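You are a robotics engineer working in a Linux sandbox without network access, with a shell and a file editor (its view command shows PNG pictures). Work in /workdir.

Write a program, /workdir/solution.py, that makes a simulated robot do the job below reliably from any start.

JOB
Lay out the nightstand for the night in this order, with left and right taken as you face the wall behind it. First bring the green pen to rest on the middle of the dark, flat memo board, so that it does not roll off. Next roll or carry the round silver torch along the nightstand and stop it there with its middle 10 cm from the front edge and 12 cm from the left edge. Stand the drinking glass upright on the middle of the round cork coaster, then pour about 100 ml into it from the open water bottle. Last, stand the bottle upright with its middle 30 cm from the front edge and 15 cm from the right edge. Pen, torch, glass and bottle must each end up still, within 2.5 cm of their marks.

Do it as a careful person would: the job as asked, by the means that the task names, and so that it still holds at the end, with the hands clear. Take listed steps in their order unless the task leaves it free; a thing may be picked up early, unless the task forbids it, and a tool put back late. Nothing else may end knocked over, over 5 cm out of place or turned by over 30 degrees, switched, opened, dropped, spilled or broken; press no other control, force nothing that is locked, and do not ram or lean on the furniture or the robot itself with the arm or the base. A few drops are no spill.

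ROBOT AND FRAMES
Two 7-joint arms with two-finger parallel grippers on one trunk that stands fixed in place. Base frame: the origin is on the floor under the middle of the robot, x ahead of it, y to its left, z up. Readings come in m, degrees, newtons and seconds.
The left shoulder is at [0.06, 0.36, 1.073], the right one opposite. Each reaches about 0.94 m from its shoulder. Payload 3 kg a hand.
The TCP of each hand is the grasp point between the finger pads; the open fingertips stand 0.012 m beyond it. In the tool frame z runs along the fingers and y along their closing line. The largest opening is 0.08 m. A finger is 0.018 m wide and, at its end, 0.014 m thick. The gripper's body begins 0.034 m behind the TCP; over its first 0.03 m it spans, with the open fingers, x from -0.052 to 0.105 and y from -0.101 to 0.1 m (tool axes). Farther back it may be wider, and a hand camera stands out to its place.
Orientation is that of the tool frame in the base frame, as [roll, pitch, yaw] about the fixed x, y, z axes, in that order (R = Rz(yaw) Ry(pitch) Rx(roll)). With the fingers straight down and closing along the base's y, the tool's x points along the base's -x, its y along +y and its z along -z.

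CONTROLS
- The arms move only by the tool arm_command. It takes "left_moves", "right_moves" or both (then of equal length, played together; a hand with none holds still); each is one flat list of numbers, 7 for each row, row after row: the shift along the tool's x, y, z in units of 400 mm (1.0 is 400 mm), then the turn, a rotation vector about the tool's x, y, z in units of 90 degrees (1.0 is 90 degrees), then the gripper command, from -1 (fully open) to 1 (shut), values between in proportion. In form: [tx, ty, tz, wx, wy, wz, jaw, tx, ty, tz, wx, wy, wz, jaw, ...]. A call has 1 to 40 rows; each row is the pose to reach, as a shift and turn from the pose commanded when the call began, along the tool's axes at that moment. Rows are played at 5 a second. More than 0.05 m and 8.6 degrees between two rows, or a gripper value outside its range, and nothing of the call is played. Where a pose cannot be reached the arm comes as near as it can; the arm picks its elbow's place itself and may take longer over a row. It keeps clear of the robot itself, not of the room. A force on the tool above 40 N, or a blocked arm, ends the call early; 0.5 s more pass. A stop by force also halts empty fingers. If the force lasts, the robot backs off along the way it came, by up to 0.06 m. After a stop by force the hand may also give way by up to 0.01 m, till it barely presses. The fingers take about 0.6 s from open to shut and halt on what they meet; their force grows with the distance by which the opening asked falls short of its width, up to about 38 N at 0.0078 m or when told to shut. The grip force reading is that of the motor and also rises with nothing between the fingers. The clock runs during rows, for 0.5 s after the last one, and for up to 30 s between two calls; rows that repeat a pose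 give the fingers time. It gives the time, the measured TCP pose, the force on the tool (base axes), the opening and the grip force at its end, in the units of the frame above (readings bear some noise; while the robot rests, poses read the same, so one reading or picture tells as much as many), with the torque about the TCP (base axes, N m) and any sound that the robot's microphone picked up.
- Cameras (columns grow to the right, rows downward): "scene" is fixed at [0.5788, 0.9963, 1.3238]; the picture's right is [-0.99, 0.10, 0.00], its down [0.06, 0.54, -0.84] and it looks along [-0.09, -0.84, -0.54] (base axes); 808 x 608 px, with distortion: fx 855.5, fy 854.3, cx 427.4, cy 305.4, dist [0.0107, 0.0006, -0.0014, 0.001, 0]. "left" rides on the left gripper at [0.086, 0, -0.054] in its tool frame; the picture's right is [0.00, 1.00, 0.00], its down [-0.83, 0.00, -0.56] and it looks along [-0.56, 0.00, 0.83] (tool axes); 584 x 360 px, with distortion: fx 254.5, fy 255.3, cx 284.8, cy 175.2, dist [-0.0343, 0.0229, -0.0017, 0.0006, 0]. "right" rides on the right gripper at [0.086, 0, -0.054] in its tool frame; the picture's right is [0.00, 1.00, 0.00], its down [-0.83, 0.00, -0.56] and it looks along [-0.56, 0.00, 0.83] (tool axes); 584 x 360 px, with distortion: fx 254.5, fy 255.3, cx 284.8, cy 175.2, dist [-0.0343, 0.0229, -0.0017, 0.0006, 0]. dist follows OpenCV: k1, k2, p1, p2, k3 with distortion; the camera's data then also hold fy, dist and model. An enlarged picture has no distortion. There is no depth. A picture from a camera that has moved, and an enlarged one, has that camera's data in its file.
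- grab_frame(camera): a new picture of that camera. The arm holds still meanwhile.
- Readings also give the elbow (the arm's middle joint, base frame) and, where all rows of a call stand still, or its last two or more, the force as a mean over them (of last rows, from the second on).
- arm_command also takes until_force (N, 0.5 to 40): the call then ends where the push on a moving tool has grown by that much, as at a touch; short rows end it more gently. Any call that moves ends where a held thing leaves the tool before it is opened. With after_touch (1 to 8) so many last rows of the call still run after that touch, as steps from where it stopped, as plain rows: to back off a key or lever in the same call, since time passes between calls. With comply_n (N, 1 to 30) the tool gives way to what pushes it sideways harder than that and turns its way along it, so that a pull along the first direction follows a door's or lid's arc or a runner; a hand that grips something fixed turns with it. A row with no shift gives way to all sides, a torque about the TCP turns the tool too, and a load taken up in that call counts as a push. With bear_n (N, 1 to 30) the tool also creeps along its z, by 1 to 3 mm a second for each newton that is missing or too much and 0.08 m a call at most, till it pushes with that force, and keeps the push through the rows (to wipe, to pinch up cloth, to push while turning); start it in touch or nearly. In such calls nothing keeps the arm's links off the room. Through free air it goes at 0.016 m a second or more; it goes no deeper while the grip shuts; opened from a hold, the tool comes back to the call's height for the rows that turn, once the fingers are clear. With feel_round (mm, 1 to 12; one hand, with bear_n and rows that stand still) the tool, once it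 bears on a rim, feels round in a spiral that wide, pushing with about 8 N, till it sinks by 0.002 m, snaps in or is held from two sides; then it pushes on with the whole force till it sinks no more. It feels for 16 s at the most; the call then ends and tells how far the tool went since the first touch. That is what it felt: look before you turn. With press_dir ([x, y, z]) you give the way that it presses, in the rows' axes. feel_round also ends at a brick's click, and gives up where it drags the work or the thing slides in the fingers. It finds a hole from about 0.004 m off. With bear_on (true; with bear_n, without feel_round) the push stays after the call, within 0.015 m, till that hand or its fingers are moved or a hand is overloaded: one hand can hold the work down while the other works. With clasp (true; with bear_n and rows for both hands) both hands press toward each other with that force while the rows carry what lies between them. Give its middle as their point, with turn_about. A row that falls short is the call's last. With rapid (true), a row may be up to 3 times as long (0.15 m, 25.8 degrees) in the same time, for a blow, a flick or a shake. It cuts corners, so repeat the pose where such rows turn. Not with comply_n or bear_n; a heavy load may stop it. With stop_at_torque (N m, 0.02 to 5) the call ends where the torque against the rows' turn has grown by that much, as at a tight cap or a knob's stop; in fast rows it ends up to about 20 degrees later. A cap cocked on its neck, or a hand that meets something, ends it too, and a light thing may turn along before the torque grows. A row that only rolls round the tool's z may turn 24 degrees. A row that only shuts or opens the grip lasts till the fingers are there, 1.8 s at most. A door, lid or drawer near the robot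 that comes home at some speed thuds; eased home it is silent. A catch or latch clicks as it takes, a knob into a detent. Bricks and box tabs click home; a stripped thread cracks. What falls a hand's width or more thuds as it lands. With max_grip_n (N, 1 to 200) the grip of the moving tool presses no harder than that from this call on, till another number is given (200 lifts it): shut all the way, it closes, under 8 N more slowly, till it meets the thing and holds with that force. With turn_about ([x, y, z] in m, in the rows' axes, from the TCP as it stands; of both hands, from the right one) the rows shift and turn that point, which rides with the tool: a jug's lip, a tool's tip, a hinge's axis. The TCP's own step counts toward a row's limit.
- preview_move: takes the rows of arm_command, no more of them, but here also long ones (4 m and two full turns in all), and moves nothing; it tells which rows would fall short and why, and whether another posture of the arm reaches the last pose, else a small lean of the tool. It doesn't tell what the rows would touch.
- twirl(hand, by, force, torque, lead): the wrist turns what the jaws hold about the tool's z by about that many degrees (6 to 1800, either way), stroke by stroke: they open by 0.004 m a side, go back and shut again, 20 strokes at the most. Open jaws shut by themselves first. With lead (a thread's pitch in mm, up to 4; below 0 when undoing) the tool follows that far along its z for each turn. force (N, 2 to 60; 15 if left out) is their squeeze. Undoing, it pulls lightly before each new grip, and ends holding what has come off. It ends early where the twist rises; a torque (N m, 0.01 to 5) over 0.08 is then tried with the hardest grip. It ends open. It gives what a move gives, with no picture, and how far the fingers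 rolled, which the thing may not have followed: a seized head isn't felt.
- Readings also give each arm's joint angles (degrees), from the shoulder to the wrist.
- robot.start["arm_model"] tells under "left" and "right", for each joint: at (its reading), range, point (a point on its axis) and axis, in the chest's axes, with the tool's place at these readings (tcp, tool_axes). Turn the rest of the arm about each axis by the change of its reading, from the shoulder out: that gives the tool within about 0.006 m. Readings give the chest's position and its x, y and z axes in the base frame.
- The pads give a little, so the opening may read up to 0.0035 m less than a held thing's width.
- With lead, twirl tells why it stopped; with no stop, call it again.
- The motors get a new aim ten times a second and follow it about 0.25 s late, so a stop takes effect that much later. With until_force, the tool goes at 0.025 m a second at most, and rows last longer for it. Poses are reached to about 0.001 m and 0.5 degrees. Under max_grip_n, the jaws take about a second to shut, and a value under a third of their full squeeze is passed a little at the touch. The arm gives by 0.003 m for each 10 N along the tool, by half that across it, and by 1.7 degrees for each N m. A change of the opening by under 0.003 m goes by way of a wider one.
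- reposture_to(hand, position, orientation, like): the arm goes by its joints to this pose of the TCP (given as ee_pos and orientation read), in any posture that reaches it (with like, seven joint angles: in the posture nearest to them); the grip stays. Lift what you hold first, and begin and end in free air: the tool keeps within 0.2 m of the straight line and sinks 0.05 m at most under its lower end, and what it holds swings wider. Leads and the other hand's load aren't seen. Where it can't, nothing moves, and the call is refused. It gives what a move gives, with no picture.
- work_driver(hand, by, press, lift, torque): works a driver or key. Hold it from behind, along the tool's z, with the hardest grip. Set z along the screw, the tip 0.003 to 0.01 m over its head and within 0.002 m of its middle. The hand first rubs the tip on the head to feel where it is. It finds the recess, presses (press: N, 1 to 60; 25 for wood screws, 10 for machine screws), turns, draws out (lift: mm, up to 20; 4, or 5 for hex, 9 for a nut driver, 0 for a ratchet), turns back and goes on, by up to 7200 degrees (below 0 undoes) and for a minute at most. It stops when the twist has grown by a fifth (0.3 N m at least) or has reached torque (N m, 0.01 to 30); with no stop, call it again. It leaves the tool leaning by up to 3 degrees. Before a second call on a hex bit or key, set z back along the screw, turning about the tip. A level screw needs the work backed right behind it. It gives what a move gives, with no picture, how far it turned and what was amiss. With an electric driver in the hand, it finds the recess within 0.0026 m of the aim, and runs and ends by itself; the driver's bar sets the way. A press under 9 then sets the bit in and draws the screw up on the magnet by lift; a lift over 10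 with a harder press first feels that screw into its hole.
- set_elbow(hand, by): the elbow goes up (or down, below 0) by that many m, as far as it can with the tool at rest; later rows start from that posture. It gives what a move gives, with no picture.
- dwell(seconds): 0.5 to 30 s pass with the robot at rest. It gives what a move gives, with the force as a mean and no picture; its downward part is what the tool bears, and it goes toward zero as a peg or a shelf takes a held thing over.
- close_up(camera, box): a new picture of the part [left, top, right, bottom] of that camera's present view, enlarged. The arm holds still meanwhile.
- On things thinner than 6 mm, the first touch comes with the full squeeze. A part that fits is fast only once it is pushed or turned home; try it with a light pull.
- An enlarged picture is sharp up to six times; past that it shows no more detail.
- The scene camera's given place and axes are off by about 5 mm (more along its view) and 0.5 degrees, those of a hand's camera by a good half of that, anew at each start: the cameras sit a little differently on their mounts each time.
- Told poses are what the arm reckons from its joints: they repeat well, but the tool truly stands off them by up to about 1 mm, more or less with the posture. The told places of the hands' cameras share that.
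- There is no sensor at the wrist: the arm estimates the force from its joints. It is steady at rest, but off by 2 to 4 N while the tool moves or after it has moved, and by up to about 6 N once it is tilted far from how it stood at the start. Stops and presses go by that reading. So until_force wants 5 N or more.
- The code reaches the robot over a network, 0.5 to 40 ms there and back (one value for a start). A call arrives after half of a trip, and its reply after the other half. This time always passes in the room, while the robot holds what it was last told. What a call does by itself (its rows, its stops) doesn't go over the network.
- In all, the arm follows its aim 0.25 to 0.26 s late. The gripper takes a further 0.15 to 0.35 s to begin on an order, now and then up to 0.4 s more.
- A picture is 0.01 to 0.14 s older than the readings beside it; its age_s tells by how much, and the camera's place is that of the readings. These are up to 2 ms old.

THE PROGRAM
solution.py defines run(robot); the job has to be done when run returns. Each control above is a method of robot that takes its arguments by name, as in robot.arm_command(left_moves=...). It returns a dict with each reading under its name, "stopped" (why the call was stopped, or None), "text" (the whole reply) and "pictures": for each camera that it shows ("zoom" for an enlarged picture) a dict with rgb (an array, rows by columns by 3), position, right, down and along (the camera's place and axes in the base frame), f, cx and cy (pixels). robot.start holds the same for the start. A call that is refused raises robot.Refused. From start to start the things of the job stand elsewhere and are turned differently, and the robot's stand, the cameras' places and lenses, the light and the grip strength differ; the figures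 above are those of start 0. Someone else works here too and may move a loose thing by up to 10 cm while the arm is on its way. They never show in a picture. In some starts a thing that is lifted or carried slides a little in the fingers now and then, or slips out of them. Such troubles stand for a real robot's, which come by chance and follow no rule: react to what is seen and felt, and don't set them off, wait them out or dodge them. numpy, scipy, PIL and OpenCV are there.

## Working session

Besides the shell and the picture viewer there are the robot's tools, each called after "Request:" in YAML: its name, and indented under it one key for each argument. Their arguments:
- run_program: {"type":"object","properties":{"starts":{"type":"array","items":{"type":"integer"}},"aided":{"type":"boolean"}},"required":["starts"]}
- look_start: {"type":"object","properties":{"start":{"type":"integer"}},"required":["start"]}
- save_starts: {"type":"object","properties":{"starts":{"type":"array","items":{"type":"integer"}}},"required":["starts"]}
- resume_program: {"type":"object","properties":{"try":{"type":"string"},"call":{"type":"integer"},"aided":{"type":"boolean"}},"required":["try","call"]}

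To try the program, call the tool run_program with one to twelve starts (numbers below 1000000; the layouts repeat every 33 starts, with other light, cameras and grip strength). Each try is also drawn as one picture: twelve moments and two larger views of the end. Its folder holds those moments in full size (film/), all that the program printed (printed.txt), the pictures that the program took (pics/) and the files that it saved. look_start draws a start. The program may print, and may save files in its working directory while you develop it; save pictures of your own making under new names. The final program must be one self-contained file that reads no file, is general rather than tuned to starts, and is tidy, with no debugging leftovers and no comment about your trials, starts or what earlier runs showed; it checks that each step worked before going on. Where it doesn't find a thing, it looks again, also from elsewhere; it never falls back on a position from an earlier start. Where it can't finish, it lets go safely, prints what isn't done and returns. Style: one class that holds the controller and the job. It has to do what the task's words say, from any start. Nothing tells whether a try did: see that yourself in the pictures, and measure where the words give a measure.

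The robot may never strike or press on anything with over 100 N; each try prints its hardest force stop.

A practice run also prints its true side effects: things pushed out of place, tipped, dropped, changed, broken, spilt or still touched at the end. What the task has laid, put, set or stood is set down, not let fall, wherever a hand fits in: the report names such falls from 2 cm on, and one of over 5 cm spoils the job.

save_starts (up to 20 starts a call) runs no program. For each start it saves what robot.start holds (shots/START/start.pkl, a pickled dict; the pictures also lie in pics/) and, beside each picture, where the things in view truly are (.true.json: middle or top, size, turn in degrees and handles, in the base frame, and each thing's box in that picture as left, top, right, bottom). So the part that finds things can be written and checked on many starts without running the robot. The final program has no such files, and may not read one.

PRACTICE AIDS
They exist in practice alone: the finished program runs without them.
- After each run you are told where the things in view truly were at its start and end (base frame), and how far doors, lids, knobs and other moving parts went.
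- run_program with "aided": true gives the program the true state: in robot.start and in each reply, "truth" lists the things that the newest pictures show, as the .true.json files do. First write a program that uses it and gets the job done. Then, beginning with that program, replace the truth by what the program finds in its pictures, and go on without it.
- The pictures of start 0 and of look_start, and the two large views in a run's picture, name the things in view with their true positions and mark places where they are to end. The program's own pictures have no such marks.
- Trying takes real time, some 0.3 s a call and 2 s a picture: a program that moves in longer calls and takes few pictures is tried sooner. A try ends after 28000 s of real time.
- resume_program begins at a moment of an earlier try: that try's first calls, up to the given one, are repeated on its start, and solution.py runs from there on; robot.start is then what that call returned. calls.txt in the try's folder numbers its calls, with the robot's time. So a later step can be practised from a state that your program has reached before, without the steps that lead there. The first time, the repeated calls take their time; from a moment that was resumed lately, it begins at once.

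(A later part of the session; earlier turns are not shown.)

```bash
cd /workdir/dev; cat parts/30_ctrl.py parts/42_see.py
```

```text
    # ---------------------------------------------------------------- moving

    def send(self, hand, places, turns, **options):
        """One call of the arm through these tool poses, reckoned from where the tool stands."""
        place, turn = self.measured(hand)
        rows = np.c_[(places - place) @ turn / 0.4, Rotation.from_matrix(turn.T @ turns).as_rotvec() / (np.pi / 2)]
        lead = int(max(np.linalg.norm(rows[0, :3]) / 0.11, np.linalg.norm(rows[0, 3:]) / 0.088))
        rows = np.r_[np.linspace(0, rows[0], lead + 2)[1:-1], rows][:40]
        rows = np.insert(rows, 6, 1 - 2 * self.opening[hand] / WIDE, 1)
        self.state = self.robot.arm_command(**{hand + '_moves': rows.ravel().tolist()}, **options)
        return self.state['stopped']

    def move(self, hand, waypoints, step=0.038, turn=7, exact=True, **options):
        """Moves through the waypoints; tells whether the last was reached with no stop."""
        waypoints = [self.pose[hand], *np.reshape(waypoints, (-1, 7))]
        waypoints = waypoints[:1] + [b for a, b in zip(waypoints, waypoints[1:]) if np.abs(b - a).max() > 1e-5]
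        path = self.sampled(waypoints, step, turn)
        for first in range(1, len(path), 38):
            rows = path[first:first + 38]
            stopped = self.send(hand, rows[:, :3], self.rotation(rows), **options)
            place, axes = self.measured(hand)
            misses = np.linalg.norm(path[:, :3] - place, axis=1) + 0.1 * np.linalg.norm(self.rotation(path) - axes, axis=(1, 2))
            if stopped or misses[first + len(rows) - 1] > 0.012:
                print('  stop', hand, str(stopped)[:110].replace('the force on the tool changed by as much as was asked', 'TOUCH').split(';')[0], np.round(place - rows[-1, :3], 4), self.state[hand + '_contact_force'])  # DEV
                self.pose[hand] = np.r_[place, path[misses.argmin(), 3:]]
                return False
        self.pose[hand] = path[-1]
        if exact and not options and np.linalg.norm(self.measured(hand)[0] - path[-1, :3]) > 0.0015:
            self.send(hand, path[-1:, :3], self.rotation(path[-1:]))
        return True

    def set_jaws(self, hand, opening, **options):
        self.opening[hand] = opening
        place, turn = self.measured(hand)
        self.send(hand, np.tile(place, (3, 1)), np.tile(turn, (3, 1, 1)), **options)

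    def holds(self, hand, kind):
        _, low, high = HOLDS[kind]
        return low <= self.state[hand + '_gripper_width'] <= high

    def camera(self, hand):
        """Where a hand's camera is now, as its picture would tell it."""
        start, (place, turn) = self.robot.start, self.measured(hand)
        first = start['pictures'][hand]
        change = turn @ Rotation.from_euler('xyz', start[hand + '_orientation'], degrees=True).as_matrix().T
        moved = {key: change @ first[key] for key in ('right', 'down', 'along')}
        return dict(first, **moved, position=place + change @ np.subtract(first['position'], start[hand + '_ee_pos']))

    def watch(self, hand, station=0):
        return self.shifted(STATIONS[station][hand], self.origin)

    def travel(self, hand, end, least=SAFE):
        """Moves an empty hand to a pose by a free way, if there is one."""
        options, lengths = self.ways(self.pose[hand], end[None])
        bodies = [(self.tool_spheres(self.opening[hand]), self.obstacles(()))]
        best = self.best_of(hand, options[0], lengths[0], bodies, least=least)[1]
        return best is not None and self.move(hand, options[0, best])

    def withdraw(self, hand):
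        """Brings an empty hand back to where it waits, open, with its arm in the posture that it had there first."""
        self.opening[hand] = WIDE
        if not (self.travel(hand, self.watch(hand), least=-0.02)
                or self.move(hand, self.ways(self.pose[hand], self.watch(hand)[None])[0][0, 2])):
            return
        print('  home', hand, np.round(np.degrees(self.joints(hand))).tolist())  # DEV
        if np.abs(np.degrees(self.joints(hand)) - self.postures[hand]).max() > 15:
            with suppress(self.robot.Refused):
                self.state = self.robot.reposture_to(hand=hand, position=self.state[hand + '_ee_pos'],
                                                     orientation=self.state[hand + '_orientation'], like=self.postures[hand])
                print('  reposture', hand, np.round(np.degrees(self.joints(hand))).tolist(), np.round(self.measured(hand)[0] - self.pose[hand][:3], 4), self.state['stopped'])  # DEV


    # ---------------------------------------------------------------- pictures and edges

    def read_picture(self, hand, picture):
        """A picture's camera and its cues: maps that drop by one or more across a clear edge of their kind of thing."""
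        rgb = picture['rgb'].astype(np.float32)
        if hand not in self.white:
            self.white[hand] = np.median(rgb[rgb.min(2) >= np.percentile(rgb.min(2), 75)], 0)    # the bedding
        red, green, blue = np.moveaxis(cv2.GaussianBlur(rgb, (0, 0), 0.7) / self.white[hand] + 0.03, -1, 0)
        cues = {'light': green / 0.3,
                'grey': np.minimum(blue / red, 0.95) / 0.3,
                'slate': np.minimum(blue / red, 1.15) * np.clip((0.95 - green) / 0.35, 0, 1) / 0.5,
                'green': np.clip(green / np.maximum(red, blue) - 1, 0, 1) / 0.25,
                'cork': np.clip(green - blue, 0, 0.35) * np.clip((red / green - 1.18) / 0.1, 0, 1) / 0.12,
                'wood': np.minimum(red / green, 2) / 0.5,
                'near water': blue / green, 'far water': green / red}
        return dict(self.read_camera(picture), hand=hand, cues=cues)

    def view(self, hand, points=None, margin=0.0):
        """A new picture of a hand's camera, enlarged to the given points and a margin round them."""
        camera = self.camera(hand)
        low, high = np.zeros(2), np.array(camera['rgb'].shape[1::-1])
        if points is not None:
            pixels = self.project(self.read_camera(camera), points)[0]
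            pad = margin * np.ptp(pixels, axis=0).max()
            low, high = np.clip(pixels.min(0) - pad, 0, high - 40), np.clip(pixels.max(0) + pad, 40, high)
        picture = self.robot.close_up(camera=hand, box=np.r_[low, high].astype(int).tolist())['pictures']['zoom']
        return self.mounted(self.read_picture(hand, picture), self.mounts[hand])

    @staticmethod
    def read_camera(picture):
        return dict(place=np.array(picture['position']), f=picture['f'], centre=np.array([picture['cx'], picture['cy']]),
                    axes=np.array([picture['right'], picture['down'], picture['along']]))

    @staticmethod
    def mounted(view, mount):
        """A view whose camera is shifted and turned along its own axes."""
        return dict(view, place=view['place'] + mount[:3] @ view['axes'],
                    axes=Rotation.from_rotvec(mount[3:]).as_matrix() @ view['axes'])

    @staticmethod
    def project(view, points):
        """Pixels of points, and how many pixels a metre spans there."""
        local = (points - view['place']) @ view['axes'].T
        scale = view['f'] / np.maximum(local[..., 2:], 0.01)
        return local[..., :2] * scale + view['centre'], scale

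    @staticmethod
    def sample(view, cue, pixels):
        return map_coordinates(view['cues'][cue], [pixels[..., 1], pixels[..., 0]], order=1, cval=np.nan)

    @staticmethod
    def lines(ends, count):
        ends = np.asarray(ends, float)
        return ends[..., :1, :] + np.diff(ends, axis=-2) * (np.arange(count)[:, None] + 0.5) / count

    def outlines(self, name, things, eye, count):
        """What the eye sees of a batch of things: for each part its cue and its curves (thing, curve, point, 3)."""
        yaws, feet = things[:, 3, None, None], things[:, None, None, :3] + [0, 0, LYING.get(name, 0)]
        eye = self.spun(eye - feet, -yaws)
        if name == 'board':
            corners = np.array([(1, -1, 0), (1, 1, 0), (-1, 1, 0), (-1, -1, 0), (1, -1, 0)]) * np.r_[BOARD, 0] / 2
            sides = self.lines(np.stack([corners[:-1], corners[1:]], 1), count)
            hidden = ((eye - sides) * sides.mean(1, keepdims=True)).sum(-1, keepdims=True) < 0
            return [('slate', feet + self.spun(sides + hidden * [0, 0, THICKNESS[name]], yaws))]
        roll = int(name in LYING)
        x, y, height = np.moveaxis(np.roll(eye[:, 0], -roll, -1), -1, 0)
        bearing, steps, parts = np.arctan2(y, x), (np.arange(count) + 0.5) / count, []
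        for cue, (places, radii), ends in PARTS[name]:
            along = places[0] + steps * (places[-1] - places[0])
            radius = np.interp(along, places, radii)
            half = np.arccos(np.clip((radius + np.gradient(radius, along) * (height - along)) / np.hypot(x, y), -1, 1))
            curves = [(along, radius, bearing + half), (along, radius, bearing - half)]
            for end, outward in np.array([(0, -1), (-1, 1)])[np.flatnonzero(ends)]:
                facing = outward * (height - places[end]) > 0
                span = np.where(facing, np.pi - half[:, [end]], half[:, [end]])
                curves.append((places[end], radii[end], bearing + np.pi * facing + span * (2 * steps - 1)))
            local = np.stack([np.stack(np.broadcast_arrays(r * np.cos(angle), r * np.sin(angle), s), -1)
                              for s, r, angle in curves], 1)
            local[..., 1] -= SAG.get(name, 0) * (local[..., 2] - places[0])
            parts.append((cue, feet + self.spun(np.roll(local, roll, -1), yaws)))
        return parts

    def edges(self, view, curves):
        """For the points of a part's curves: pixels, outward normals, weights and pixels a metre."""
        pixels, scale = self.project(view, curves)
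        normals = np.gradient(pixels, axis=-2)[..., ::-1] * (1, -1)
        lengths = np.linalg.norm(normals, axis=-1, keepdims=True) + 1e-9
        outward = (normals * (pixels - pixels.mean((-3, -2), keepdims=True))).sum((-2, -1), keepdims=True)
        return pixels, normals * np.sign(outward) / lengths, np.minimum(lengths[..., 0] * curves.shape[-2] / 12, 1), scale

    def agreement(self, sights, reach):
        """The share of the outlines (each a view, a cue and curves) that shows as an edge within reach, less the
        share that shows the wrong way round."""
        total = weight = 0
        for view, cue, curves in sights:
            pixels, normals, weights, scale = self.edges(view, curves)
            step = normals * np.maximum(reach * scale, 1.5)
            drop = np.nan_to_num(self.sample(view, cue, pixels - step) - self.sample(view, cue, pixels + step))
            total, weight = total + (np.clip(drop, -1, 1) * weights).sum((-2, -1)), weight + weights.sum((-2, -1))
        return total / weight

    def fit(self, sights, guess, spread, reaches):
        """Refines numbers, known to within a spread, so that the outlines they give lie on the pictures' edges."""
        def misfit(change):
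            gaps = [((self.project(view, curves)[0] - pixels) * normals).sum(-1).ravel()
                    for (view, _, curves), (pixels, normals) in zip(sights(guess + change * spread), targets)]
            return np.r_[np.concatenate(gaps), change]

        change = np.zeros(len(guess))
        for reach in reaches:
            targets = []
            for view, cue, curves in sights(guess + change * spread):
                pixels, normals, weights, scale = self.edges(view, curves)
                offsets = np.maximum(reach * scale, 2) * np.linspace(-1, 1, 21)
                inner, outer = (self.sample(view, cue, pixels[..., None, :] + normals[..., None, :] * (offsets + side)[..., None])
                                for side in (-1, 1))
                drop = np.nan_to_num(inner - outer).clip(0) * np.hanning(27)[3:-3] ** 0.5
                peak = drop ** 6 + 1e-12
                found = (peak * offsets).sum(-1, keepdims=True) / peak.sum(-1, keepdims=True)
                trust = weights * np.clip(2 * drop.max(-1) - 0.3, 0, 1)
                targets.append((pixels + normals * found, normals * trust[..., None] * 0.7))
            change = least_squares(misfit, change, loss='soft_l1', f_scale=0.7, max_nfev=12, xtol=1e-3).x
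        return guess + change * spread

    # ---------------------------------------------------------------- finding things

    def room_sights(self, views, origin, count):
        return [(view, cue, self.lines(edges, count) + origin[..., None, None, :]) for view in views
                for cue, edges in (('wood', TOP_EDGES), ('light', PLATE_EDGES))]

    def pad_sights(self, view, tool):
        place, turn = tool
        return [(view, 'slate', place + self.lines(np.multiply(PAD_EDGES, (1, side, 1)), 8) @ turn.T) for side in (-1, 1)]

    def calibrate(self, views, tools):
        """Finds the nightstand and how each camera truly sits on its hand; tells how well the pictures agree."""
        def sights(numbers):
            seen = [self.mounted(view, mount) for view, mount in zip(views, numbers[2:].reshape(-1, 6))]
            return (self.room_sights(seen, np.r_[numbers[:2], 0], 20)
                    + [sight for view, tool in zip(seen, tools) for sight in self.pad_sights(view, tool)])

        shifts = np.array(list(product(np.arange(-0.011, 0.012, 0.001), repeat=3)))
        guess = []
        for view, tool in zip(views, tools):
            moved = [(view, cue, curves - (shifts @ view['axes'])[:, None, None]) for _, cue, curves in self.pad_sights(view, tool)]
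            guess += [*shifts[np.argmax(self.agreement(moved, 0.001) - 300 * (shifts ** 2).sum(1))], 0, 0, 0]
        seen = [self.mounted(view, mount) for view, mount in zip(views, np.reshape(guess, (-1, 6)))]
        origins = self.origin + list(product(np.arange(-0.12, 0.121, 0.004), np.arange(-0.14, 0.141, 0.004), (0,)))
        origin = origins[self.agreement(self.room_sights(seen, origins, 10), 0.006).argmax()]
        spread = np.r_[0.02, 0.02, np.tile(np.repeat([0.004, 0.006], 3), len(views))]
        numbers = self.fit(sights, np.r_[origin[:2], guess], spread, (0.008, 0.004, 0.002, 0.002))
        self.origin = np.r_[numbers[:2], 0]
        self.mounts.update(zip([view['hand'] for view in views], numbers[2:].reshape(-1, 6)))
        return self.agreement(sights(numbers), 0.002)

    def resting(self, name, places):
        """Things at these places (x, y, yaw), each with its foot on what lies there."""
        things = np.insert(np.reshape(places, (-1, 3)).astype(float), 2, TOP, 1)
        for support in set(THICKNESS) & set(self.things) - {name} if name not in THICKNESS else ():
            things[self.overhang(support, things[:, :3]) < 0, 2] = self.top(support)
        return things

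    def sights(self, name, things, views, count):
        return [(view, *part) for view in views for part in self.outlines(name, things, view['place'], count)]

    def refine(self, name, thing, views, spread=0.01):
        """A thing's pose fitted to the pictures, and how well they agree with it."""
        def sights(place):
            return self.sights(name, np.insert(place, 2, thing[2])[None], views, 12)

        place = self.fit(sights, thing[[0, 1, 3]], np.array([spread, spread, 5]), (0.005, 0.003, 0.002))
        return np.insert(place, 2, thing[2]), self.agreement(sights(place), 0.002)[0]

    def search(self, name, views, spots, yaws):
        """The few poses of a thing, near these spots and yaws, that the pictures agree with best, and how well."""
        if name not in LYING and name != 'board':
            yaws = [0]
        else:
            cue, marks = ('slate', [(0.03, 0, 0), (-0.03, 0, 0)]) if name == 'board' else (PARTS[name][0][0], [(0, 0, LYING[name])])
            middles = self.resting(name, np.c_[spots, np.zeros(len(spots))])[:, None, :3] + marks
            shown = sum(np.nan_to_num(self.sample(view, cue, self.project(view, middles)[0])).sum(1) for view in views)
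            spots = spots[np.argsort(-shown)[:1500]]
        things = self.resting(name, [(*spot, yaw) for spot in spots for yaw in yaws])
        scores = np.concatenate([self.agreement(self.sights(name, things[k:k + 4000], views, 5), 0.004)
                                 for k in range(0, len(things), 4000)])
        found = []
        for _ in range(3):
            thing = things[scores.argmax()]
            found.append(self.refine(name, thing, views))
            scores[(np.linalg.norm(things - thing, axis=1) < 40) & (np.linalg.norm((things - thing)[:, :2], axis=1) < 0.015)] = -1
        return found

    @staticmethod
    def same_place(name, thing, other, within=0.01):
        period = 180 if name == 'board' else 360
        turn = abs((thing[3] - other[3] + period / 2) % period - period / 2) if name in ('board', *LYING) else 0
        return np.linalg.norm((thing - other)[:2]) < within and turn < 15

    def likeliest(self, name, views, spots, yaws, before):
        """A thing's best pose, how well the pictures agree with it, and whether it is the one seen before."""
        found = [(thing, agreement, before is not None and self.same_place(name, thing, before))
                 for thing, agreement in self.search(name, views, spots, yaws)]
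        return max(found, key=lambda each: each[1] + 0.08 * each[2])

    def find_nightstand(self):
        """Takes the hands to their stations over the nightstand; tells whether it was found."""
        for _ in range(4):
            before, self.mounts = self.origin, {hand: np.zeros(6) for hand in HANDS}
            for hand in HANDS:
                self.move(hand, self.watch(hand))
                self.postures[hand] = list(self.state[hand + '_joint angles'])
            agreement = self.calibrate([self.view(hand) for hand in HANDS], [self.measured(hand) for hand in HANDS])
            print('  calib', np.round(self.origin, 4), np.round(agreement, 2))  # DEV
            if np.linalg.norm(self.origin - before) < 0.015 and agreement > 0.4:
                return True
        return False

    def survey(self):
        """Finds each thing with both hands' cameras, and looks from elsewhere for those that stay in doubt."""
        corners = self.origin + np.array([(-0.02, -0.3, TOP), (-0.02, 0.3, TOP), (0.41, -0.28, TOP), (0.3, 0.25, TOP),
                                          (0.4, -0.15, 0.73), (0.4, 0.07, 0.73)])
        spots = self.origin[:2] + list(product(np.arange(0, DEPTH, 0.004), np.arange(-WIDTH / 2, WIDTH / 2, 0.004)))
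        self.unseen, guesses = list(SURE_NEAR), dict(self.things)
        for station in range(len(STATIONS)):
            for hand in HANDS if station else ():
                self.travel(hand, self.watch(hand, station))
            views = [self.view(hand, corners) for hand in HANDS]
            for name in list(self.unseen):
                yaws = np.arange(0, 180 if name == 'board' else 360, 7.5)
                guesses[name], agreement, again = self.likeliest(name, views, spots, yaws, guesses.get(name))
                self.note(name, guesses[name], agreement, again)  # DEV
                if agreement > (SURE_AGAIN if again else SURE):
                    self.things[name] = guesses[name]
                    self.unseen.remove(name)
            if not self.unseen:
                break
        for hand in HANDS if station else ():
            self.withdraw(hand)

    def look_closely(self, hand, name):
        """Checks a thing from near by and follows it if it has shifted; tells whether it is known where it is."""
        known, grid = self.things[name], np.array(list(product(np.arange(-0.04, 0.041, 0.004), repeat=2)))
        thing, agreement, again = self.likeliest(name, [self.view(hand)], known[:2] + grid, known[3] + np.arange(-30, 31, 7.5), known)
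        self.note(name, thing, agreement, again, 'near')  # DEV
        if agreement > (SURE_NEAR[name] if again else SURE):
            known = np.r_[known[:3], thing[3]]
            self.things[name] = (thing + known) / 2 if again else thing
            return True
        return self.found_again(name)

    def still_there(self, hand, name):
        """A quick look on the way in: whether a thing has stayed where it was."""
        thing, agreement = self.refine(name, self.things[name], [self.view(hand)], 0.003)
        self.note(name, thing, agreement, self.same_place(name, thing, self.things[name]), 'still')  # DEV
        return agreement > STILL_THERE or self.found_again(name)

    def found_again(self, name):
        """Notes that a thing did not show at its place; tells whether a survey has since borne that place out."""
        doubted, self.doubted[name] = self.doubted.get(name), self.things[name]
        return doubted is not None and self.same_place(name, self.things[name], doubted, 0.006)
```

```bash
cd /workdir/dev; cat parts/45_pour.py parts/50_job.py parts/70_logged.py
```

```text
    # ---------------------------------------------------------------- pouring

    def pour_poses(self, heading, skew, tilts):
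        """Hand poses that tip the held bottle over the glass; skew is the pour's way from straight ahead."""
        name, grasp = self.held
        tilts, way = np.asarray(tilts, float), heading + 180 + skew
        along = np.interp(tilts, (0, 20, 40, 55, 90), (-0.072, -0.05, -0.025, -0.011, -0.007))
        above = np.interp(tilts, (0, 20, 40, 55, 65, 78, 90), (0.102, 0.102, 0.078, 0.05, 0.037, 0.024, 0.02))
        lips = self.things['glass'][:3] + self.spun(np.c_[along, 0 * along, PROFILES['glass'][0][-1] + above], way)
        height, radius = (values[-1] for values in PROFILES['bottle'])
        lip = self.spun(self.things[name][:3] - grasp[:3], heading - grasp[3]) + self.spun([radius, 0, height], way)
        upright = np.r_[0, 0, 0, heading, grasp[4:]]
        poses = np.tile(upright, (len(tilts), 1))
        poses[:, 5:] = tilts[:, None] * self.spun([0, 1, 0], 180 + skew)[:2]
        poses[:, :3] = lips - self.rotation(poses) @ (lip @ self.rotation(upright))
        return poses

    def lookout(self):
        """The left hand's pose for seeing the water rise in the glass."""
        glass = self.things['glass']
        back = max(0.04, glass[0] - self.origin[0] - 0.15)
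        return np.array([glass[0] - back, glass[1] + 0.29, 0.775, np.degrees(np.arctan2(-0.29, back)), 0, 0, 0])

    def plan_pour(self, hand):
        """The way to beside the glass, and a heading and skew that pour clear of it and in the other hand's sight."""
        ways = np.array(list(product(np.arange(138, 235, 12), (-50, -35, -20, 0, 20, 35, 50, 58, 65, 72, 80))))
        tails = np.array([self.pour_poses(*way, np.arange(0, 87, 8.6)) for way in ways])
        bodies = self.loaded_bodies(hand)
        gap = np.min([self.clearance(tails, spheres, self.obstacles({'bottle'})).min(1) for spheres, _ in bodies], 0)
        foot, eye = self.things['glass'][:3] + (0, 0, 0.03), self.lookout()[:3] + self.rotation(self.lookout()) @ (0.086, 0, -0.054)
        sight = (eye - foot) / np.linalg.norm(eye - foot)

        def off_sight(points):
            along = np.maximum((points - foot) @ sight, 0.04)
            return np.linalg.norm(points - foot - along[..., None] * sight, axis=-1) - 0.025

        ease, arm = self.trace(hand, self.sampled(np.insert(tails, 0, self.pose[hand], 1), 0.06, 9))
        view = np.minimum(self.clearance(tails[:, -3:], bodies[0][0], [off_sight]).min(1),
                          (off_sight(arm[:, -3:, :, :3]) - arm[:, -3:, :, 3]).min((1, 2)))
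        costs = (self.tightness(gap) + self.strain(ease - 3) + ((ways[:, 0] - self.pose[hand][3]) / 60) ** 2
                 + np.interp(view, (-0.02, 0.015), (6, 0)))
        plan = self.plan_carry(hand, tails[:, 0], costs, tails)
        if plan: print('  pour plan', ways[plan[1]].tolist(), 'gap %.3f ease %.0f v%.0f' % (gap[plan[1]], ease[plan[1]], view[plan[1]] * 1000))  # DEV
        return plan and (plan[0], ways[plan[1]])

    def water(self, most=np.inf):
        """Millilitres in the glass, from the water's edge on its near and its far wall; None if that does not show."""
        view = self.view('left', self.surface('glass', self.things['glass']), 0.15)
        foot, depths = self.refine('glass', self.things['glass'], [view], 0.003)[0][:3], np.arange(0, 0.065, 0.00025)
        radii, (x, y, _), drops = GLASS_BORE + GLASS_TAPER * depths, view['place'] - foot, []
        wall = np.c_[radii, 0 * depths, GLASS_FLOOR + depths][:, None]
        for side, cue in ((0, 'near water'), (180, 'far water')):
            arcs = foot + self.spun(wall, np.degrees(np.arctan2(y, x)) + side + np.linspace(-50, 50, 60))
            shown = self.sample(view, cue, self.project(view, arcs)[0])
            drops.append(np.nan_to_num(shown[:-20] - shown[20:]).mean(1))
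        volumes = 1e6 * np.pi * (radii[10:-10] ** 3 - GLASS_BORE ** 3) / (3 * GLASS_TAPER)
        edge = gaussian_filter1d(drops[0] + np.minimum(*drops), 6) * (volumes < most)
        print('  water %.0f edge %.3f other %.3f' % (volumes[edge.argmax()], edge.max(), edge[np.abs(volumes - volumes[edge.argmax()]) > 22].max()))  # DEV
        return volumes[edge.argmax()] if edge.max() > 0.04 else None

    def tilt(self, hand, way, start, end):
        """Turns the held bottle from one tilt to another, slowly where water runs; tells whether that went well."""
        tilts = np.linspace(start, end, 2 + int(abs(end - start) / 4))[1:]
        gentle = 0 < end - start < 10
        return self.move(hand, self.pour_poses(*way, tilts), step=0.012, turn=1 if gentle else 4.5) and self.holds(hand, 'body')

    def tip(self, hand, way):
        """Tips the bottle step by step till the glass holds enough, tips it back and looks at the level once more."""
        tilt, goal = 0, 71
        while goal > tilt and self.tilt(hand, way, tilt, goal):
            tilt, self.state = goal, self.robot.dwell(seconds=2.5)
            self.poured = self.water(self.poured + 60) or max(self.poured, np.interp(tilt, *TILT_YIELD))
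            print('  tilt %.1f poured %.0f' % (tilt, self.poured))  # DEV
            if self.poured < POUR_ML - 4:
                goal = min(tilt + np.clip((POUR_ML - self.poured) / 11, 0.4, 4), 88)
        if self.holds(hand, 'body'):
            self.tilt(hand, way, max(np.hypot(*self.pose[hand][5:]), 1), 0)
        self.poured = self.water() or self.poured

    def pour(self, hand):
        """Brings the held bottle beside the glass and, if that still stands on its mark, pours into it."""
        plan = self.plan_pour(hand)
        if plan is None or not self.carry(hand, 'body', plan[0]):
            return
        self.travel('left', self.lookout())
        tilting = self.pour_poses(*plan[1], np.arange(0, 87, 8.6))[None]
        if self.best_of(hand, tilting, np.zeros(1), self.loaded_bodies(hand)[:1], least=0)[1] is None:
            print('  pour plan FARLOOK')  # DEV
            self.withdraw('left')
        glass = self.things['glass']
        if self.look_closely('left', 'glass') and self.same_place('glass', glass, self.things['glass']):
            self.tip(hand, plan[1])
        self.withdraw('left')

    # ---------------------------------------------------------------- handling a thing

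    def reach(self, plan, aim):
        """Brings a hand before a thing, looking again until thing and plan agree; gives the last plan, or None."""
        for _ in range(4):
            if not (self.move(plan.hand, plan.way) and self.look_closely(plan.hand, plan.name)):
                break
            plan = self.plan_fetch(plan.name, [plan.hand], aim)
            if not plan:
                break
            change = np.abs(plan.entry[0] - self.pose[plan.hand])
            if change[:3].max() < 0.02 and change[3:].max() < 13:
                return plan
        return None

    def go_in(self, hand, name, opening, entry):
        """Goes down round a thing with the fingers open, keeping an eye on it; backs out if it is gone or in the way."""
        self.move(hand, entry[0])
        self.set_jaws(hand, opening)
        for stage, options in enumerate(({}, dict(step=0.015), dict(step=0.005, until_force=8))):
            if not (self.move(hand, entry[stage], **options) and self.still_there(hand, name)):
                self.move(hand, entry[:stage][::-1], step=0.012)
                return False
        return True

    def take(self, hand, name, kind):
        self.set_jaws(hand, 0, max_grip_n=HOLDS[kind][0])
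        print('  grip', name, self.state[hand + '_gripper_width'], self.state[hand + '_grasp_force'])  # DEV
        if self.holds(hand, kind):
            self.held = name, self.pose[hand]
        return self.held is not None

    def let_go(self, hand, opening):
        self.set_jaws(hand, opening)
        self.held = None
        self.move(hand, self.way_in(self.pose[hand])[1::-1], step=0.012)

    def set_down(self, hand, height):
        """Lowers the held thing till it stands: near the height reckoned for the hand, or where it will sink no more."""
        end = np.r_[self.pose[hand][:2], height - 0.004, self.pose[hand][3:]]
        for _ in range(4):
            before = self.pose[hand][2]
            self.move(hand, end, step=0.002, until_force=6)
            if self.pose[hand][2] < height + 0.004 or self.pose[hand][2] > before - 0.0015:
                break
        self.move(hand, self.shifted(self.pose[hand], (0, 0, 0.0015)), exact=False)
        print('  eased', self.state[hand + '_gripper_width'], self.state[hand + '_contact_force'], np.round(self.measured(hand)[0][2] - height, 4))  # DEV

    def carry(self, hand, kind, way):
        return self.move(hand, way[1], step=0.005) and self.move(hand, way[2:], step=0.014, turn=5) and self.holds(hand, kind)

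    def deliver(self, hand, grip, purpose):
        """Carries the held thing to its target, looks whether what it is to rest on is still there, and sets it down."""
        name, grasp = self.held
        height = grasp[2]
        for looks in range(5):
            places, costs = self.placings(name, grasp[None], grip, purpose)
            plan = len(costs[0]) and self.plan_carry(hand, places[0], costs[0], self.way_in(places[0])[:, ::-2])
            if plan:
                height, mark = places[0, plan[1], 2], self.mark(name)
                if not self.carry(hand, grip[0], plan[0]) or purpose != 'mark' or name not in RESTS_ON:
                    break
                if self.look_closely(hand, RESTS_ON[name]) and looks < 3:
                    if np.linalg.norm(self.mark(name) - mark) < 0.004:
                        break
                    continue
            purpose = 'back'
        if self.holds(hand, grip[0]):
            self.set_down(hand, height)
        self.things[name] = self.foot(hand)

    def handle(self, plan, aim):
        """One go at a thing: fetch it, pour from it if that is due, set it down and clear the hand."""
        name, hand = plan.name, plan.hand
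        plan = self.reach(plan, aim)
        if plan and self.go_in(hand, name, plan.grip[1], plan.entry):
            kind, opening = plan.grip
            self.detours[name] += plan.purpose != 'mark'
            if plan.purpose == 'drag':
                places, costs = self.placings(name, plan.entry[2:], plan.grip, plan.purpose)
                self.move(hand, places[0, costs.argmin()], step=0.004, until_force=10)
            elif self.take(hand, name, kind):
                if plan.pours:
                    self.pour(hand)
                if self.holds(hand, kind):
                    self.deliver(hand, plan.grip, plan.purpose)
            self.let_go(hand, opening)
        self.withdraw(hand)

    # ---------------------------------------------------------------- the job

    def miss(self, name):
        return np.linalg.norm((self.things[name][:3] - self.mark(name))[:2])

    def open_steps(self):
        """The steps that are not seen to be done, in their order."""
        done = {name: {name, RESTS_ON.get(name, name)} <= set(self.things) and self.miss(name) < ON_MARK for name in GRIPS}
        done['pour'] = self.poured > POUR_ML - POUR_SLACK
        return [step for step in STEPS if not done[step]]

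    def choose(self, step):
        """The next plan and its aim: for the step's own thing, or else for one that is in its way."""
        name, aim = ('bottle', 'pour') if step == 'pour' else (step, 'mark')
        plan, crowding = self.plan_fetch(name, HANDS, aim), self.crowding(name)
        if plan and plan.cost < LAST_RESORT and (plan.purpose == 'mark' or self.detours[name] < 2 and not crowding):
            return plan, aim
        later = [other for other in STEPS[STEPS.index(step):] if other in GRIPS and other != name and self.detours[other] < 2]
        for other in sorted(later, key=lambda other: (other not in crowding, np.linalg.norm((self.things[other] - self.things[name])[:2]))):
            near = min(np.linalg.norm((self.things[other][:3] - place)[:2]) for place in (self.things[name][:3], self.mark(name)))
            clearing = near < 0.18 and self.plan_fetch(other, HANDS, 'aside')
            if clearing and (not plan or clearing.cost < max(plan.cost, LAST_RESORT)):
                return clearing, 'aside'
        return (plan, aim) if plan and self.detours[name] < 4 else None

    def crowding(self, name):
        """The loose things that stand on or hard by a thing's mark."""
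        targets = self.targets(name, 'mark')[0]
        skins = np.array([self.surface(name, target + [0, 0, 0, self.things[name][3]]) for target in targets])
        return [other for other in GRIPS if other != name and self.distance(other, self.things[other], skins).min(1).max() < 0.01]

    def work(self):
        """Surveys and handles a thing in turn till all is done; gives the reason if it cannot go on."""
        if not self.find_nightstand():
            return 'the nightstand was not found'
        for goes in range(MOST_GOES + 1):
            self.survey()
            steps = self.open_steps()
            print(f"t={self.state['time_s']:.0f} open: {steps}")  # DEV
            if not steps or goes == MOST_GOES:
                break
            needed = {'glass', 'bottle'} if steps[0] == 'pour' else {steps[0], RESTS_ON.get(steps[0])}
            missing = [name for name in self.unseen if name in needed or name not in self.things]
            if missing:
                return 'not found: ' + ', '.join(missing)
            choice = self.choose(steps[0])
            if not choice:
                return 'no safe way was found'
            self.handle(*choice)
        return 'too many goes failed' if steps else None

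    def stand_down(self):
        """Puts down what a hand still holds, and clears both hands."""
        for hand in HANDS:
            if self.held and not self.opening[hand]:
                name, grasp = self.held
                self.move(hand, np.r_[self.pose[hand][:4], grasp[4:]], step=0.01, turn=4)
                self.set_down(hand, grasp[2] - self.things[name][2] + TOP)
                self.let_go(hand, min(self.state[hand + '_gripper_width'] + 0.025, WIDE))
            self.withdraw(hand)

    def run(self):
        try:
            trouble = self.work()
        except self.robot.Refused as refusal:
            trouble = f'a call was refused: {refusal}'
            self.stand_down()
        if trouble:
            print(f"Not done: {', '.join(self.open_steps())} ({trouble}).")
        else:
            print(f'Done; the glass holds about {self.poured:.0f} ml.')
        if self.unseen:
            print('Not seen at the last look:', ', '.join(self.unseen))


def run(robot):
    NightstandJob(robot).run()


import builtins, pickle, time


def print(*a):
    with open('log.txt', 'a') as f:
        builtins.print(*a, file=f)


class Logged(NightstandJob):
    truth = {}
    count = 0

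    def absorb(self, reply):
        NM = {'pen': 'pen', 'torch': 'torch', 'memo board': 'board', 'coaster': 'coaster', 'tumbler': 'glass', 'water bottle': 'bottle'}
        for t in reply.get('truth') or []:
            p, name = t.get('centre', t.get('top')), NM.get(t['name'])
            if t['name'] == 'nightstand top':
                self.true_origin = np.array([p[0] - 0.2, p[1] - 0.0014, 0])
            if name:
                yaw = {'pen': t['yaw'] + 180, 'torch': t['yaw'] + 180, 'board': t['yaw']}.get(name, 0)
                new = np.array([p[0], p[1], max(t['foot_top_z'][0], TOP), (yaw + 180) % 360 - 180.])
                old = self.truth.get(name)
                if self.held and self.held[0] == name:
                    hand = [h for h in HANDS if not self.opening[h]][0]
                    place, turn = self.measured(hand)
                    mid = np.r_[p[:2], np.mean(t['foot_top_z'])]
                    print('  inhand', name, np.round((mid - place) @ turn * 1000).tolist(), 'tilt', t.get('tilt'))
                    new = None
                elif old is not None and name != getattr(self, 'last', None) and (np.linalg.norm(new[:3] - old[:3]) > 0.003 or name not in LYING and t.get('tilt')):
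                    print('  MOVED', name, np.round(new - old, 3).tolist(), 'tilt', t.get('tilt'))
                self.truth[name] = new

    def take(self, hand, name, kind):
        self.truth[name] = None
        return super().take(hand, name, kind)

    def view(self, hand, points=None, margin=0.0):
        close_up = self.robot.close_up
        outer = self

        class Spy:
            def __getattr__(s, k):
                return getattr(robot, k)

            def close_up(s, **kw):
                s.reply = close_up(**kw)
                return s.reply
        robot, self.robot = self.robot, Spy()
        try:
            view = super().view(hand, points, margin)
            reply = self.robot.reply
        finally:
            self.robot = robot
        import sys
        tag = sys._getframe(1).f_code.co_name
        if tag == '<listcomp>': tag = sys._getframe(2).f_code.co_name
        if tag == 'look_closely': tag = 'near_' + sys._getframe(1).f_locals['name']
        if tag == 'still_there': tag = 'still_' + sys._getframe(1).f_locals['name']
        self.count += 1
        state = {k: v for k, v in self.state.items() if k not in ('pictures', 'text', 'truth', 'arm_model')}
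        pickle.dump(dict(pic=reply['pictures']['zoom'], truth=reply.get('truth'), camera=hand, tag=tag, state=state, held=self.held, pose=dict(self.pose), mounts=dict(self.mounts), white=dict(self.white),
                         things={k: v.copy() for k, v in self.things.items()}, origin=self.origin), open(f'p{self.count:03d}_{tag}_{hand}.pkl', 'wb'))
        self.absorb(reply)
        return view

    def note(self, name, thing, q, again, kind='far'):
        true, ref = self.truth.get(name), 'T'
        if true is None:
            true, ref = self.things.get(name, thing), 'K'
        e, per = thing - true, 180 if name == 'board' else 360
        print('  see', kind, name, ref, '%.0f %.0f %.0f q %.0f' % (e[0] * 1000, e[1] * 1000, (e[3] + per / 2) % per - per / 2 if name in ('board', *LYING) else 0, q * 100), 'again' if again else 'new', 'pic', self.count)

    def find_nightstand(self):
        found = super().find_nightstand()
        print('  origin', np.round((self.origin - getattr(self, 'true_origin', np.round((self.origin - (0.39, 0.0236, 0)) / 0.05) * 0.05 + (0.39, 0.0236, 0)))[:2] * 1000, 1).tolist())
        return found


def run(robot):
    try:
        job = Logged(robot)
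        job.run()
        print('  END t %.0f cpu %.0f' % (job.state['time_s'], time.process_time()))
    except Exception:
        import traceback
        print(traceback.format_exc())
        raise
```

```bash
cd /workdir/dev; cat build.sh buildlog.sh dry.sh; cat lg.py pt.py t9.py; ls ../runs
```

```text
#!/bin/sh
# usage: build.sh out [see-part]
cd /workdir/dev/parts
cat 00_head.py 10_geom.py 20_plan.py 30_ctrl.py ${2:-42_see.py} 45_pour.py 50_job.py > $1
#!/bin/sh
/workdir/dev/build.sh /workdir/solution.py
cat /workdir/dev/parts/70_logged.py >> /workdir/solution.py
cd /workdir/dev; ./build.sh /workdir/dev/job_dry.py 40_see.py; export OMP_NUM_THREADS=1 OPENBLAS_NUM_THREADS=1
a=(); b=(); i=0; for n in "$@"; do if [ $((i%2)) = 0 ]; then a+=($n); else b+=($n); fi; i=$((i+1)); done
python3 fake.py ${a[@]} > d1.txt 2>&1 & python3 fake.py ${b[@]} > d2.txt 2>&1; wait
cat d1.txt d2.txt | python3 digest.py | sort -n
"""compact digest of logs"""
import sys,re,glob
full='-v' in sys.argv
for pat in [a for a in sys.argv[1:] if a!='-v']:
  for run in sorted(glob.glob(f'/workdir/runs/{pat}*')):
    print('##',run.split('/')[-1]); out='';far=''
    for l in open(run+'/log.txt'):
        l=l.strip(); w=l.split()
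        if not w: continue
        if w[0]=='see':
            e=list(map(float,w[4:7])); q=int(w[8]); s='%s%s %.0f,%.0f,%.0f q%d%s'%(w[2][:3],'' if w[3]=='T' else '~',*e,q,'' if w[9]=='again' else '*'); s=s.replace('-0,','0,').replace('-0 ','0 ')
            odd=max(abs(e[0]),abs(e[1]))>(4 if w[3]=='T' else 7) or abs(e[2])>5 or q<(55 if w[1]=='far' else 50)
            if w[1]=='far':
                if full or odd: far+=' ['+s+(' #'+w[-1] if odd else '')+']'
            elif w[1]=='still': out+=' s%d'%q+('(%.0f,%.0f,%.0f #%s)'%(*e,w[-1]) if max(abs(e[0]),abs(e[1]))>5 else '')
            else: out+=' N('+s+(' #'+w[-1] if odd else '')+')'
        elif w[0].startswith('t='):
            print(out+far); out=w[0]+' '+(w[2].strip("[],'") or 'END'); far=''
        elif w[0]=='plan':
            m=re.match(r"plan (\w+): (\(.*\)) cost ([\d.]+) pose (.*)",l); p=eval(m[4]); h,g,pu=eval(m[2])
            s=f" {h[0].upper()}{g[0] if m[1]=='bottle' else ''}{'n' if g[1] in(0.018,0.042) or g==('neck',0.044) else ''}{'/'+m[1]+'-'+pu if pu!='mark' else ''}{float(m[3]):.0f}"
            if full: s+=f" h{p[3]:.0f} p{p[4]:.0f}"
            out+=s
        elif w[0]=='carry':
            m=re.match(r"carry \w+: cost ([\d.]+) rise ([\d.]+)",l); out+=f" c{float(m[1]):.0f}"+(f"^{float(m[2])*1000:.0f}" if m[2] not in('0.011','0.015') else '')
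        elif w[0]=='grip': out+=' g%.1f'%(float(w[2])*1000)
        elif w[0]=='home': pass
        elif w[0]=='reposture': out+=' RP' if l.endswith('None') and not full else ' {'+l+'}'
        elif w[0]=='stop': out+=' T' if 'TOUCH' in l else ' STOP<'+l[5:].replace('stopped in ','')[:130]+'>'
        elif w[0]=='eased': out+=' e%.0f/%.1f'%(float(w[-1])*1000,float(w[1])*1000) if w[1][0]!='[' else ' e%.0f'%(float(w[-1])*1000)
        elif w[0]=='water': out+=' w%s/%d/%d'%(w[1],float(w[3])*1000,float(w[5])*1000)
        elif w[0]=='tilt': out+='@'+w[1]
        elif w[0]=='inhand':
            v=eval(l[l.index('['):l.index(']')+1]); s=' ih'+re.sub(r'\.0| ','',str(v)).replace('-0','0')
            if ' ih' not in out or max(abs(a-b) for a,b in zip(v,ih))>2: out+=s; ih=v
        elif w[0]=='calib': out+=' cal'+w[-1]
        elif l.startswith('pour plan'): out+=' P'+re.sub(r'np.int64|[() ]','',l[9:]).replace('gap0.0','g').replace('ease','e')
        else: out+=' {'+l+'}'
    print(out+far)
"""offline perception harness"""
import os,sys,time,importlib,subprocess
from data import *; from base import rpy
subprocess.run(['/workdir/dev/build.sh',f'/tmp/job_see{os.getpid()}.py','42_see.py']); sys.path.insert(0,'/tmp')
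J=importlib.import_module(f'job_see{os.getpid()}'); os.remove(f'/tmp/job_see{os.getpid()}.py')
np.set_printoptions(precision=1,suppress=True,linewidth=170)
class R0: start=load('/workdir/shots/0/start.pkl')
def job(): return J.NightstandJob(R0)
def tool(d): h=d['camera']; return np.array(d['state'][h+'_ee_pos']),rpy(d['state'][h+'_orientation'])
def undist(d):
    import cv2
    p=d['pic']
    if p.get('dist') is None: return p
    K=np.array([[p['f'],0,p['cx']],[0,p['fy'],p['cy']],[0,0,1]]);K2=K.copy();K2[1,1]=p['f']
    return dict(p,rgb=cv2.undistort(p['rgb'],K,np.array(p['dist']),None,K2),dist=None)
def files(run,pat): return sorted(glob.glob(f'{run}/p*_{pat}*.pkl'))
def view(j,d,mount=True):
    v=j.read_picture(d['camera'],undist(d)); return j.mounted(v,j.mounts[d['camera']]) if mount else v
def calibrated(run):
    j=job(); ds=[load(f) for f in files(run,'first')]
    q=j.calibrate([view(j,d,False) for d in ds],[tool(d) for d in ds]); return j,q,ds
def draw(j,sights,rgbs,scale=2):
    import cv2
    out={}
    for v,cue,curves in sights:
        k=v['hand']
        if k not in out: out[k]=cv2.resize((255*(rgbs[k]/255.)**0.7).astype(np.uint8),None,fx=scale,fy=scale,interpolation=cv2.INTER_CUBIC)
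        for p in j.project(v,curves)[0].reshape(-1,2):
            if np.abs(p).max()<3000: cv2.circle(out[k],tuple(np.round((p+.5)*scale-.5).astype(int).tolist()),1,(0,255,255),-1)
    return list(out.values())
RUNS=sorted(glob.glob('/workdir/runs/008*')+glob.glob('/workdir/runs/009*'))
from pt import *
from scipy.ndimage import gaussian_filter1d as gf
def setup(d):
    j=job(); j.origin=d['origin']; j.things=d['things']; j.mounts=d['mounts']; j.white=d['white']; return j
if __name__=='__main__':
  for f in sorted(glob.glob('/workdir/runs/010*/p*water*')):
    d=load(f); j=setup(d); v=view(j,d)
    foot=j.refine('glass',j.things['glass'],[v],0.003)[0][:3]; depths=np.arange(0.0,0.065,0.00025); radii=J.GLASS_BORE+J.GLASS_TAPER*depths
    x,y,_=v['place']-foot; wall=np.c_[radii,0*depths,0.01+depths][:,None]; S=[]
    for side,cue in((0,'near water'),(180,'far water')):
        S.append(j.sample(v,cue,j.project(v,foot+j.spun(wall,np.degrees(np.arctan2(y,x))+side+np.linspace(-50,50,60)))[0]))
    out=f[-28:-15]
    for k,s in((4,4),(6,4),(8,4),(10,6)):
        dr=[np.nan_to_num(a[:-2*k]-a[2*k:]).mean(1) for a in S]; e=gf(dr[0]+np.minimum(*dr),s); V=1e6*np.pi*(radii[k:-k]**3-J.GLASS_BORE**3)/(3*J.GLASS_TAPER)
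        out+=' | %3.0f %2.0f %2.0f'%(V[e.argmax()],e.max()*1000,e[np.abs(V-V[e.argmax()])>22].max()*1000)
    print(out,np.round((foot-true_things(d['truth'])[1]['glass'][:3])*1000))
003_start2
004_start2
005_start8
006_start26
007_start10
008_start41
008_start51
008_start57
008_start64
009_start100
009_start101
009_start102
009_start103
009_start104
009_start105
009_start106
009_start107
009_start108
009_start109
009_start99
010_start110
010_start111
010_start112
011_start113
011_start117
011_start123
011_start124
011_start125
011_start127
```

```bash
cd /workdir/dev; python3 lg.py -v 010 011 | grep -E "^##|pen" | grep -v "^ cal" | sed -E 's/ \[[^]]*q[0-9]+[^]]*\]//g' | cut -c1-420 | head -40; cat digest.py; cat parts/40_see.py
```

```text
## 010_start110
t=6 pen R4 h90 p0 N(pen 2,1,0 q90) R2 h90 p0 g10.8 c4 ih[29,1,9] N(boa 2,1,0 q46 #8) T e2
t=49 torch L2 h-89 p0 N(tor -1,-2,1 q75) L1 h-89 p0 g28.6 c2 T e2
t=81 glass R2 h35 p15 N(gla 0,0,0 q100) R0 h35 p15 g4.5 c2 ih[10,-36,37] N(coa 1,-1,0 q80) T e1
t=113 pour Lneck/bottle-aside9 h-5 p30 N(bot -3,-1,0 q79) Lneck/bottle-aside7 h-5 p30 g31.7 c2 T T e11
t=149 pour Rbody8 h150 p-58 N(bot 0,0,0 q97) Rbody6 h150 p-58 g55.6 c4 P[174,50]g10e29v20 ih[-8,0,9] N(gla 0,4,0 q60) w17/53/10@70.0 w36/30/10@74.0 w60/43/12@78.0 w95/36/11@81.6 w109/25/16@82.0 w109/67/1 c2 T e1
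## 010_start111
t=6 pen R2 h90 p0 N(pen 0,1,0 q96) R0 h90 p0 g0.0
t=33 pen R2 h89 p0 N(pen -1,1,1 q88) R0 h90 p0 g8.8 c3 STOP<right row 12 (right hand): the held thing left the tool [-0.0329  0.0602  0.0006] [-1.7, -0.1, 0.2]>
t=63 pen R2 h82 p0 N(pen -1,1,0 q100) R0 h82 p0 g11.5 c2 ih[15,-1,8] N(boa -1,1,-1 q49 #14) T e1
t=97 torch L2 h-90 p0 N(tor -1,-5,1 q69 #17) L1 h-89 p0 g28.5 c3 T e1
t=135 glass R1 h-55 p0 N(gla -2,2,0 q97) R0 h-55 p0 g4.3 c2 ih[-2,35,40] N(coa -1,1,0 q73) T e2
t=167 pour Rbody4 h174 p-58 N(bot -1,0,0 q97) Rbody2 h180 p-58 g54.4 c6^26 P[174,50]g10e24v20 ih[-7,0,11] N(gla -2,2,0 q57) w13/53/5@70.0 w28/48/6@74.0 w167/25/22@78.0 w59/79/10 c4^26 T e1
t=236 pour Rbody4 h162 p-58 N(bot 0,0,0 q95) Rbody2 h162 p-58 g54.1 c5^26 P[162,65]g10e30v20 ih[-7,0,11] N(gla -2,5,0 q57 #33) w58/70/20@70.0 w58/68/16@73.8 w67/54/23@77.7 w87/71/19@80.7 w103/62/18@81.9 w97/81/9 c4^26 T e2
## 010_start112
t=21 pen L2 h-90 p0 N(pen 1,-3,0 q99) L0 h-90 p0 g11.0 c3 STOP<left row 4 (left hand): the held thing left the tool [-0.0001  0.      0.0001] [0.4, 0.4, 0.0]>
t=43 pen L2 h-90 p12 N(pen 1,-3,0 q94) L0 h-90 p12 g8.8 c3 ih[5,-1,10] N(boa 0,-1,0 q41 #13) T e2
t=81 torch R2 h90 p0 N(tor -1,-1,0 q67) R1 h90 p0 g28.6 c3 T e2
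t=118 glass R2 h45 p15 N(gla -2,-2,0 q89) R0 h45 p15 g4.4 c2 ih[8,-33,40] N(coa -1,-1,0 q78) T e3
t=151 pour Lneck/bottle-aside8 h-5 p42 N(bot 1,-1,0 q67) Lneck/bottle-aside7 h-5 p42 g32.8 c2 T e5
t=185 pour Rbody4 h138 p-58 N(bot 0,-1,0 q97) Rbody2 h138 p-58 g55.4 c5^26 P[162,50]g10e18v19 ih[-9,-1,9] N(gla 1,0,0 q55) w17/35/12@70.0 w35/41/19@74.0 w58/27/20@78.0 w104/27/17@81.8 w97/74/10 c4^26 T e2
## 011_start113
t=6 pen L1 h-90 p0 N(pen 0,1,0 q98) L0 h-90 p0 s98 s89 s74 g9.0 c3 ih[-1,-1,8] N(boa -3,1,0 q53) T e1/9.0
t=49 torch L2 h-89 p0 N(tor -1,-2,0 q80) L1 h-90 p0 s76 s68 s56 g28.8 c2 T e2/28.5
t=88 glass R15 h35 p28 N(gla -1,-1,0 q100) R14 h35 p28 s100 s96 s96 g5.4 c10 ih[17,-34,35] N(coa 1,-1,0 q67) T e2/5.4
t=125 pour Lneck/bottle-aside8 h-5 p15 N(bot 0,-1,0 q100) Lneck/bottle-aside6 h-5 p15 s100 s99 s94 g32.0 c2 T e1/32.0 {reposture left [-9.0, -3.0, 1.0, 135.0, 22.0, 57.0, -31.0] [0.0006 0.0002 0.    ] None}
t=165 pour Rbody4 h144 p-58 N(bot 0,-1,0 q97) Rbody2 h144 p-58 s97 s31 s27 g54.1 c5^26 P[162,50]g10e17v20 ih[-8,0,8] N(gla 1,-1,0 q54) c4^26 T e1/54.1
t=218 pour Rbody4 h174 p-64 N(bot 1,-1,0 q97) Rbody2 h174 p-64 s97 s67 s47 g55.7 c5^26 P[186,50]g10e21v20 ih[-9,0,7] N(gla 0,0,0 q55) w26/73/0@71.0 w41/35/1@75.0 w65/20/15@79.0 w104/8/0@81.5 w97/42/4 c4^26 T e0/55.7 {reposture right [18.0, -3.0, -4.0, 134.0, 26.0, 50.0, -13.0] [0.0007 0.0001 0.0004] None}
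## 011_start117
t=6 pen Ln39 h-90 p0 L/torch-aside10 h-89 p0 N(tor -2,-5,1 q53 #7) L/torch-aside9 h-89 p0 s54 s44 s33(0,-7,0 #10) g28.6 c2 T e1/28.6
t=46 pen L2 h-90 p0 N(pen 2,1,0 q98) L1 h-90 p0 s99 s72 s65 g8.8 c6^45 STOP<left row 19 (left hand): the held thing left the tool [-0.0753 -0.0172  0.0008] [-0.1, 0.1, -0.9]>
t=104 pen {Not done: pen, torch, glass, pour, bottle (not found: pen).} {Not seen at the last look: pen} {END t 104 cpu 43}
## 011_start123
t=7 pen Rn13 h90 p0 N(pen 1,4,0 q83) Rn40 h90 p0 s84 s74(1,7,0 #9) s53(1,14,-0 #10) g8.1 c6^45 ih[-45,1,9] N(boa 0,0,0 q80) T e1/8.1
t=58 torch L2 h-89 p0 N(tor 0,-3,1 q72) L1 h-89 p0 s70 s55 s51 g28.6 c3 T e1/28.6 {reposture left [12.0, -5.0, -7.0, 137.0, 25.0, 52.0, -22.0] [ 0.0006 -0.0007  0.001 ] None}
t=96 glass R1 h-45 p0 N(gla 0,1,0 q99) R0 h-45 p0 s100 s92 s88 g4.9 c2 ih[0,34,39] N(coa 0,0,0 q76) T e2/4.9 {reposture right [-4.0, -6.0, 6.0, 137.0, 25.0, 55.0, -24.0] [-0.0007 -0.0004 -0.0002] None}
t=134 pour Rbody4 h168 p-58 N(bot 1,0,0 q97) Rbody2 h168 p-58 s97 s36 s20 g55.4 c6^26 P[162,50]g10e22v20 ih[-7,1,10] N(gla 1,4,0 q49 #31) c4^26 T e1/55.4 {reposture right [4.0, -6.0, -2.0, 137.0, 24.0, 55.0, -24.0] [ 0.0001  0.0001 -0.0009] None}
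t=190 pour Rbody4 h162 p-58 N(bot 1,0,0 q94) Rbody2 h162 p-58 s95 s29 s22 g54.3 c5^26 P[174,35]g10e26v20 ih[-9,0,9] N(gla 2,1,0 q47 #38) w23/64/5@71.0 w43/92/9@75.0 w79/64/14@79.0 w100/65/2@80.9 w96/145/11 c4^26 T e2/54.3
## 011_start124
t=20 pen L1 h-90 p0 N(pen 1,2,0 q98) L0 h-90 p0 s98 s87 s79 g8.8 c3 ih[-1,-2,8] N(boa -2,2,0 q27 #13) c3 T e1/8.8
import sys,re
out='';last=None
for l in sys.stdin:
    l=l.strip()
    if l.startswith('==='): out='%2s'%l.split()[-1]; last=None
    elif l.startswith('JIG'): out+=' '+l[4:].replace('.0','')
    elif l.startswith('Not done'): out='%s !!%s'%(out,l)
    elif l.startswith('plan'):
        m=re.match(r"plan (\w+): (\(.*\)) cost ([\d.]+) pose (.*)",l); p=eval(m[4]); h,g,pu=eval(m[2])
        last=f" | {m[1][:3]} {h[0].upper()} {g[0] if m[1]=='bottle' else ''}{'n' if g[1] in(0.018,0.042) or g==('neck',0.044) else ''}{' '+pu if pu!='mark' else ''} {m[3]} h{p[3]:.0f} p{p[4]:.0f}"
    elif l.startswith(('grip','home')) and last: out+=last; last=None
    elif l.startswith('carry'):
        m=re.match(r"carry \w+: cost ([\d.]+) rise ([\d.]+)",l); out+=f" c{float(m[1]):.0f}"+(f"^{float(m[2])*1000:.0f}" if m[2] not in('0.011','0.015') else '')
    elif l.startswith('pour plan'): out+=' P'+re.sub(r'np.int64|[() ]','',l[9:]).replace('gap0.0','g').replace('ease','e')
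    elif l.startswith('END'): print(re.sub(' +',' ',out)[:420],'>',' '.join(l.split()[2:7]))
    elif 'Error' in l or 'File' in l: print(l)

    # ---------------------------------------------------------------- seeing

    def find_nightstand(self):
        self.survey()
        for hand in HANDS:
            self.move(hand, self.watch(hand))
            self.postures[hand] = list(self.state[hand + '_joint angles'])
        return True

    def survey(self):
        self.origin, self.things = self.robot.world()
        self.unseen = []

    def look_closely(self, hand, name):
        things = self.robot.world()[1]
        self.things.update({k: v for k, v in things.items() if not self.held or k != self.held[0]})
        return True

    def still_there(self, *a):
        return True

    def same_place(self, *a):
        return True
```

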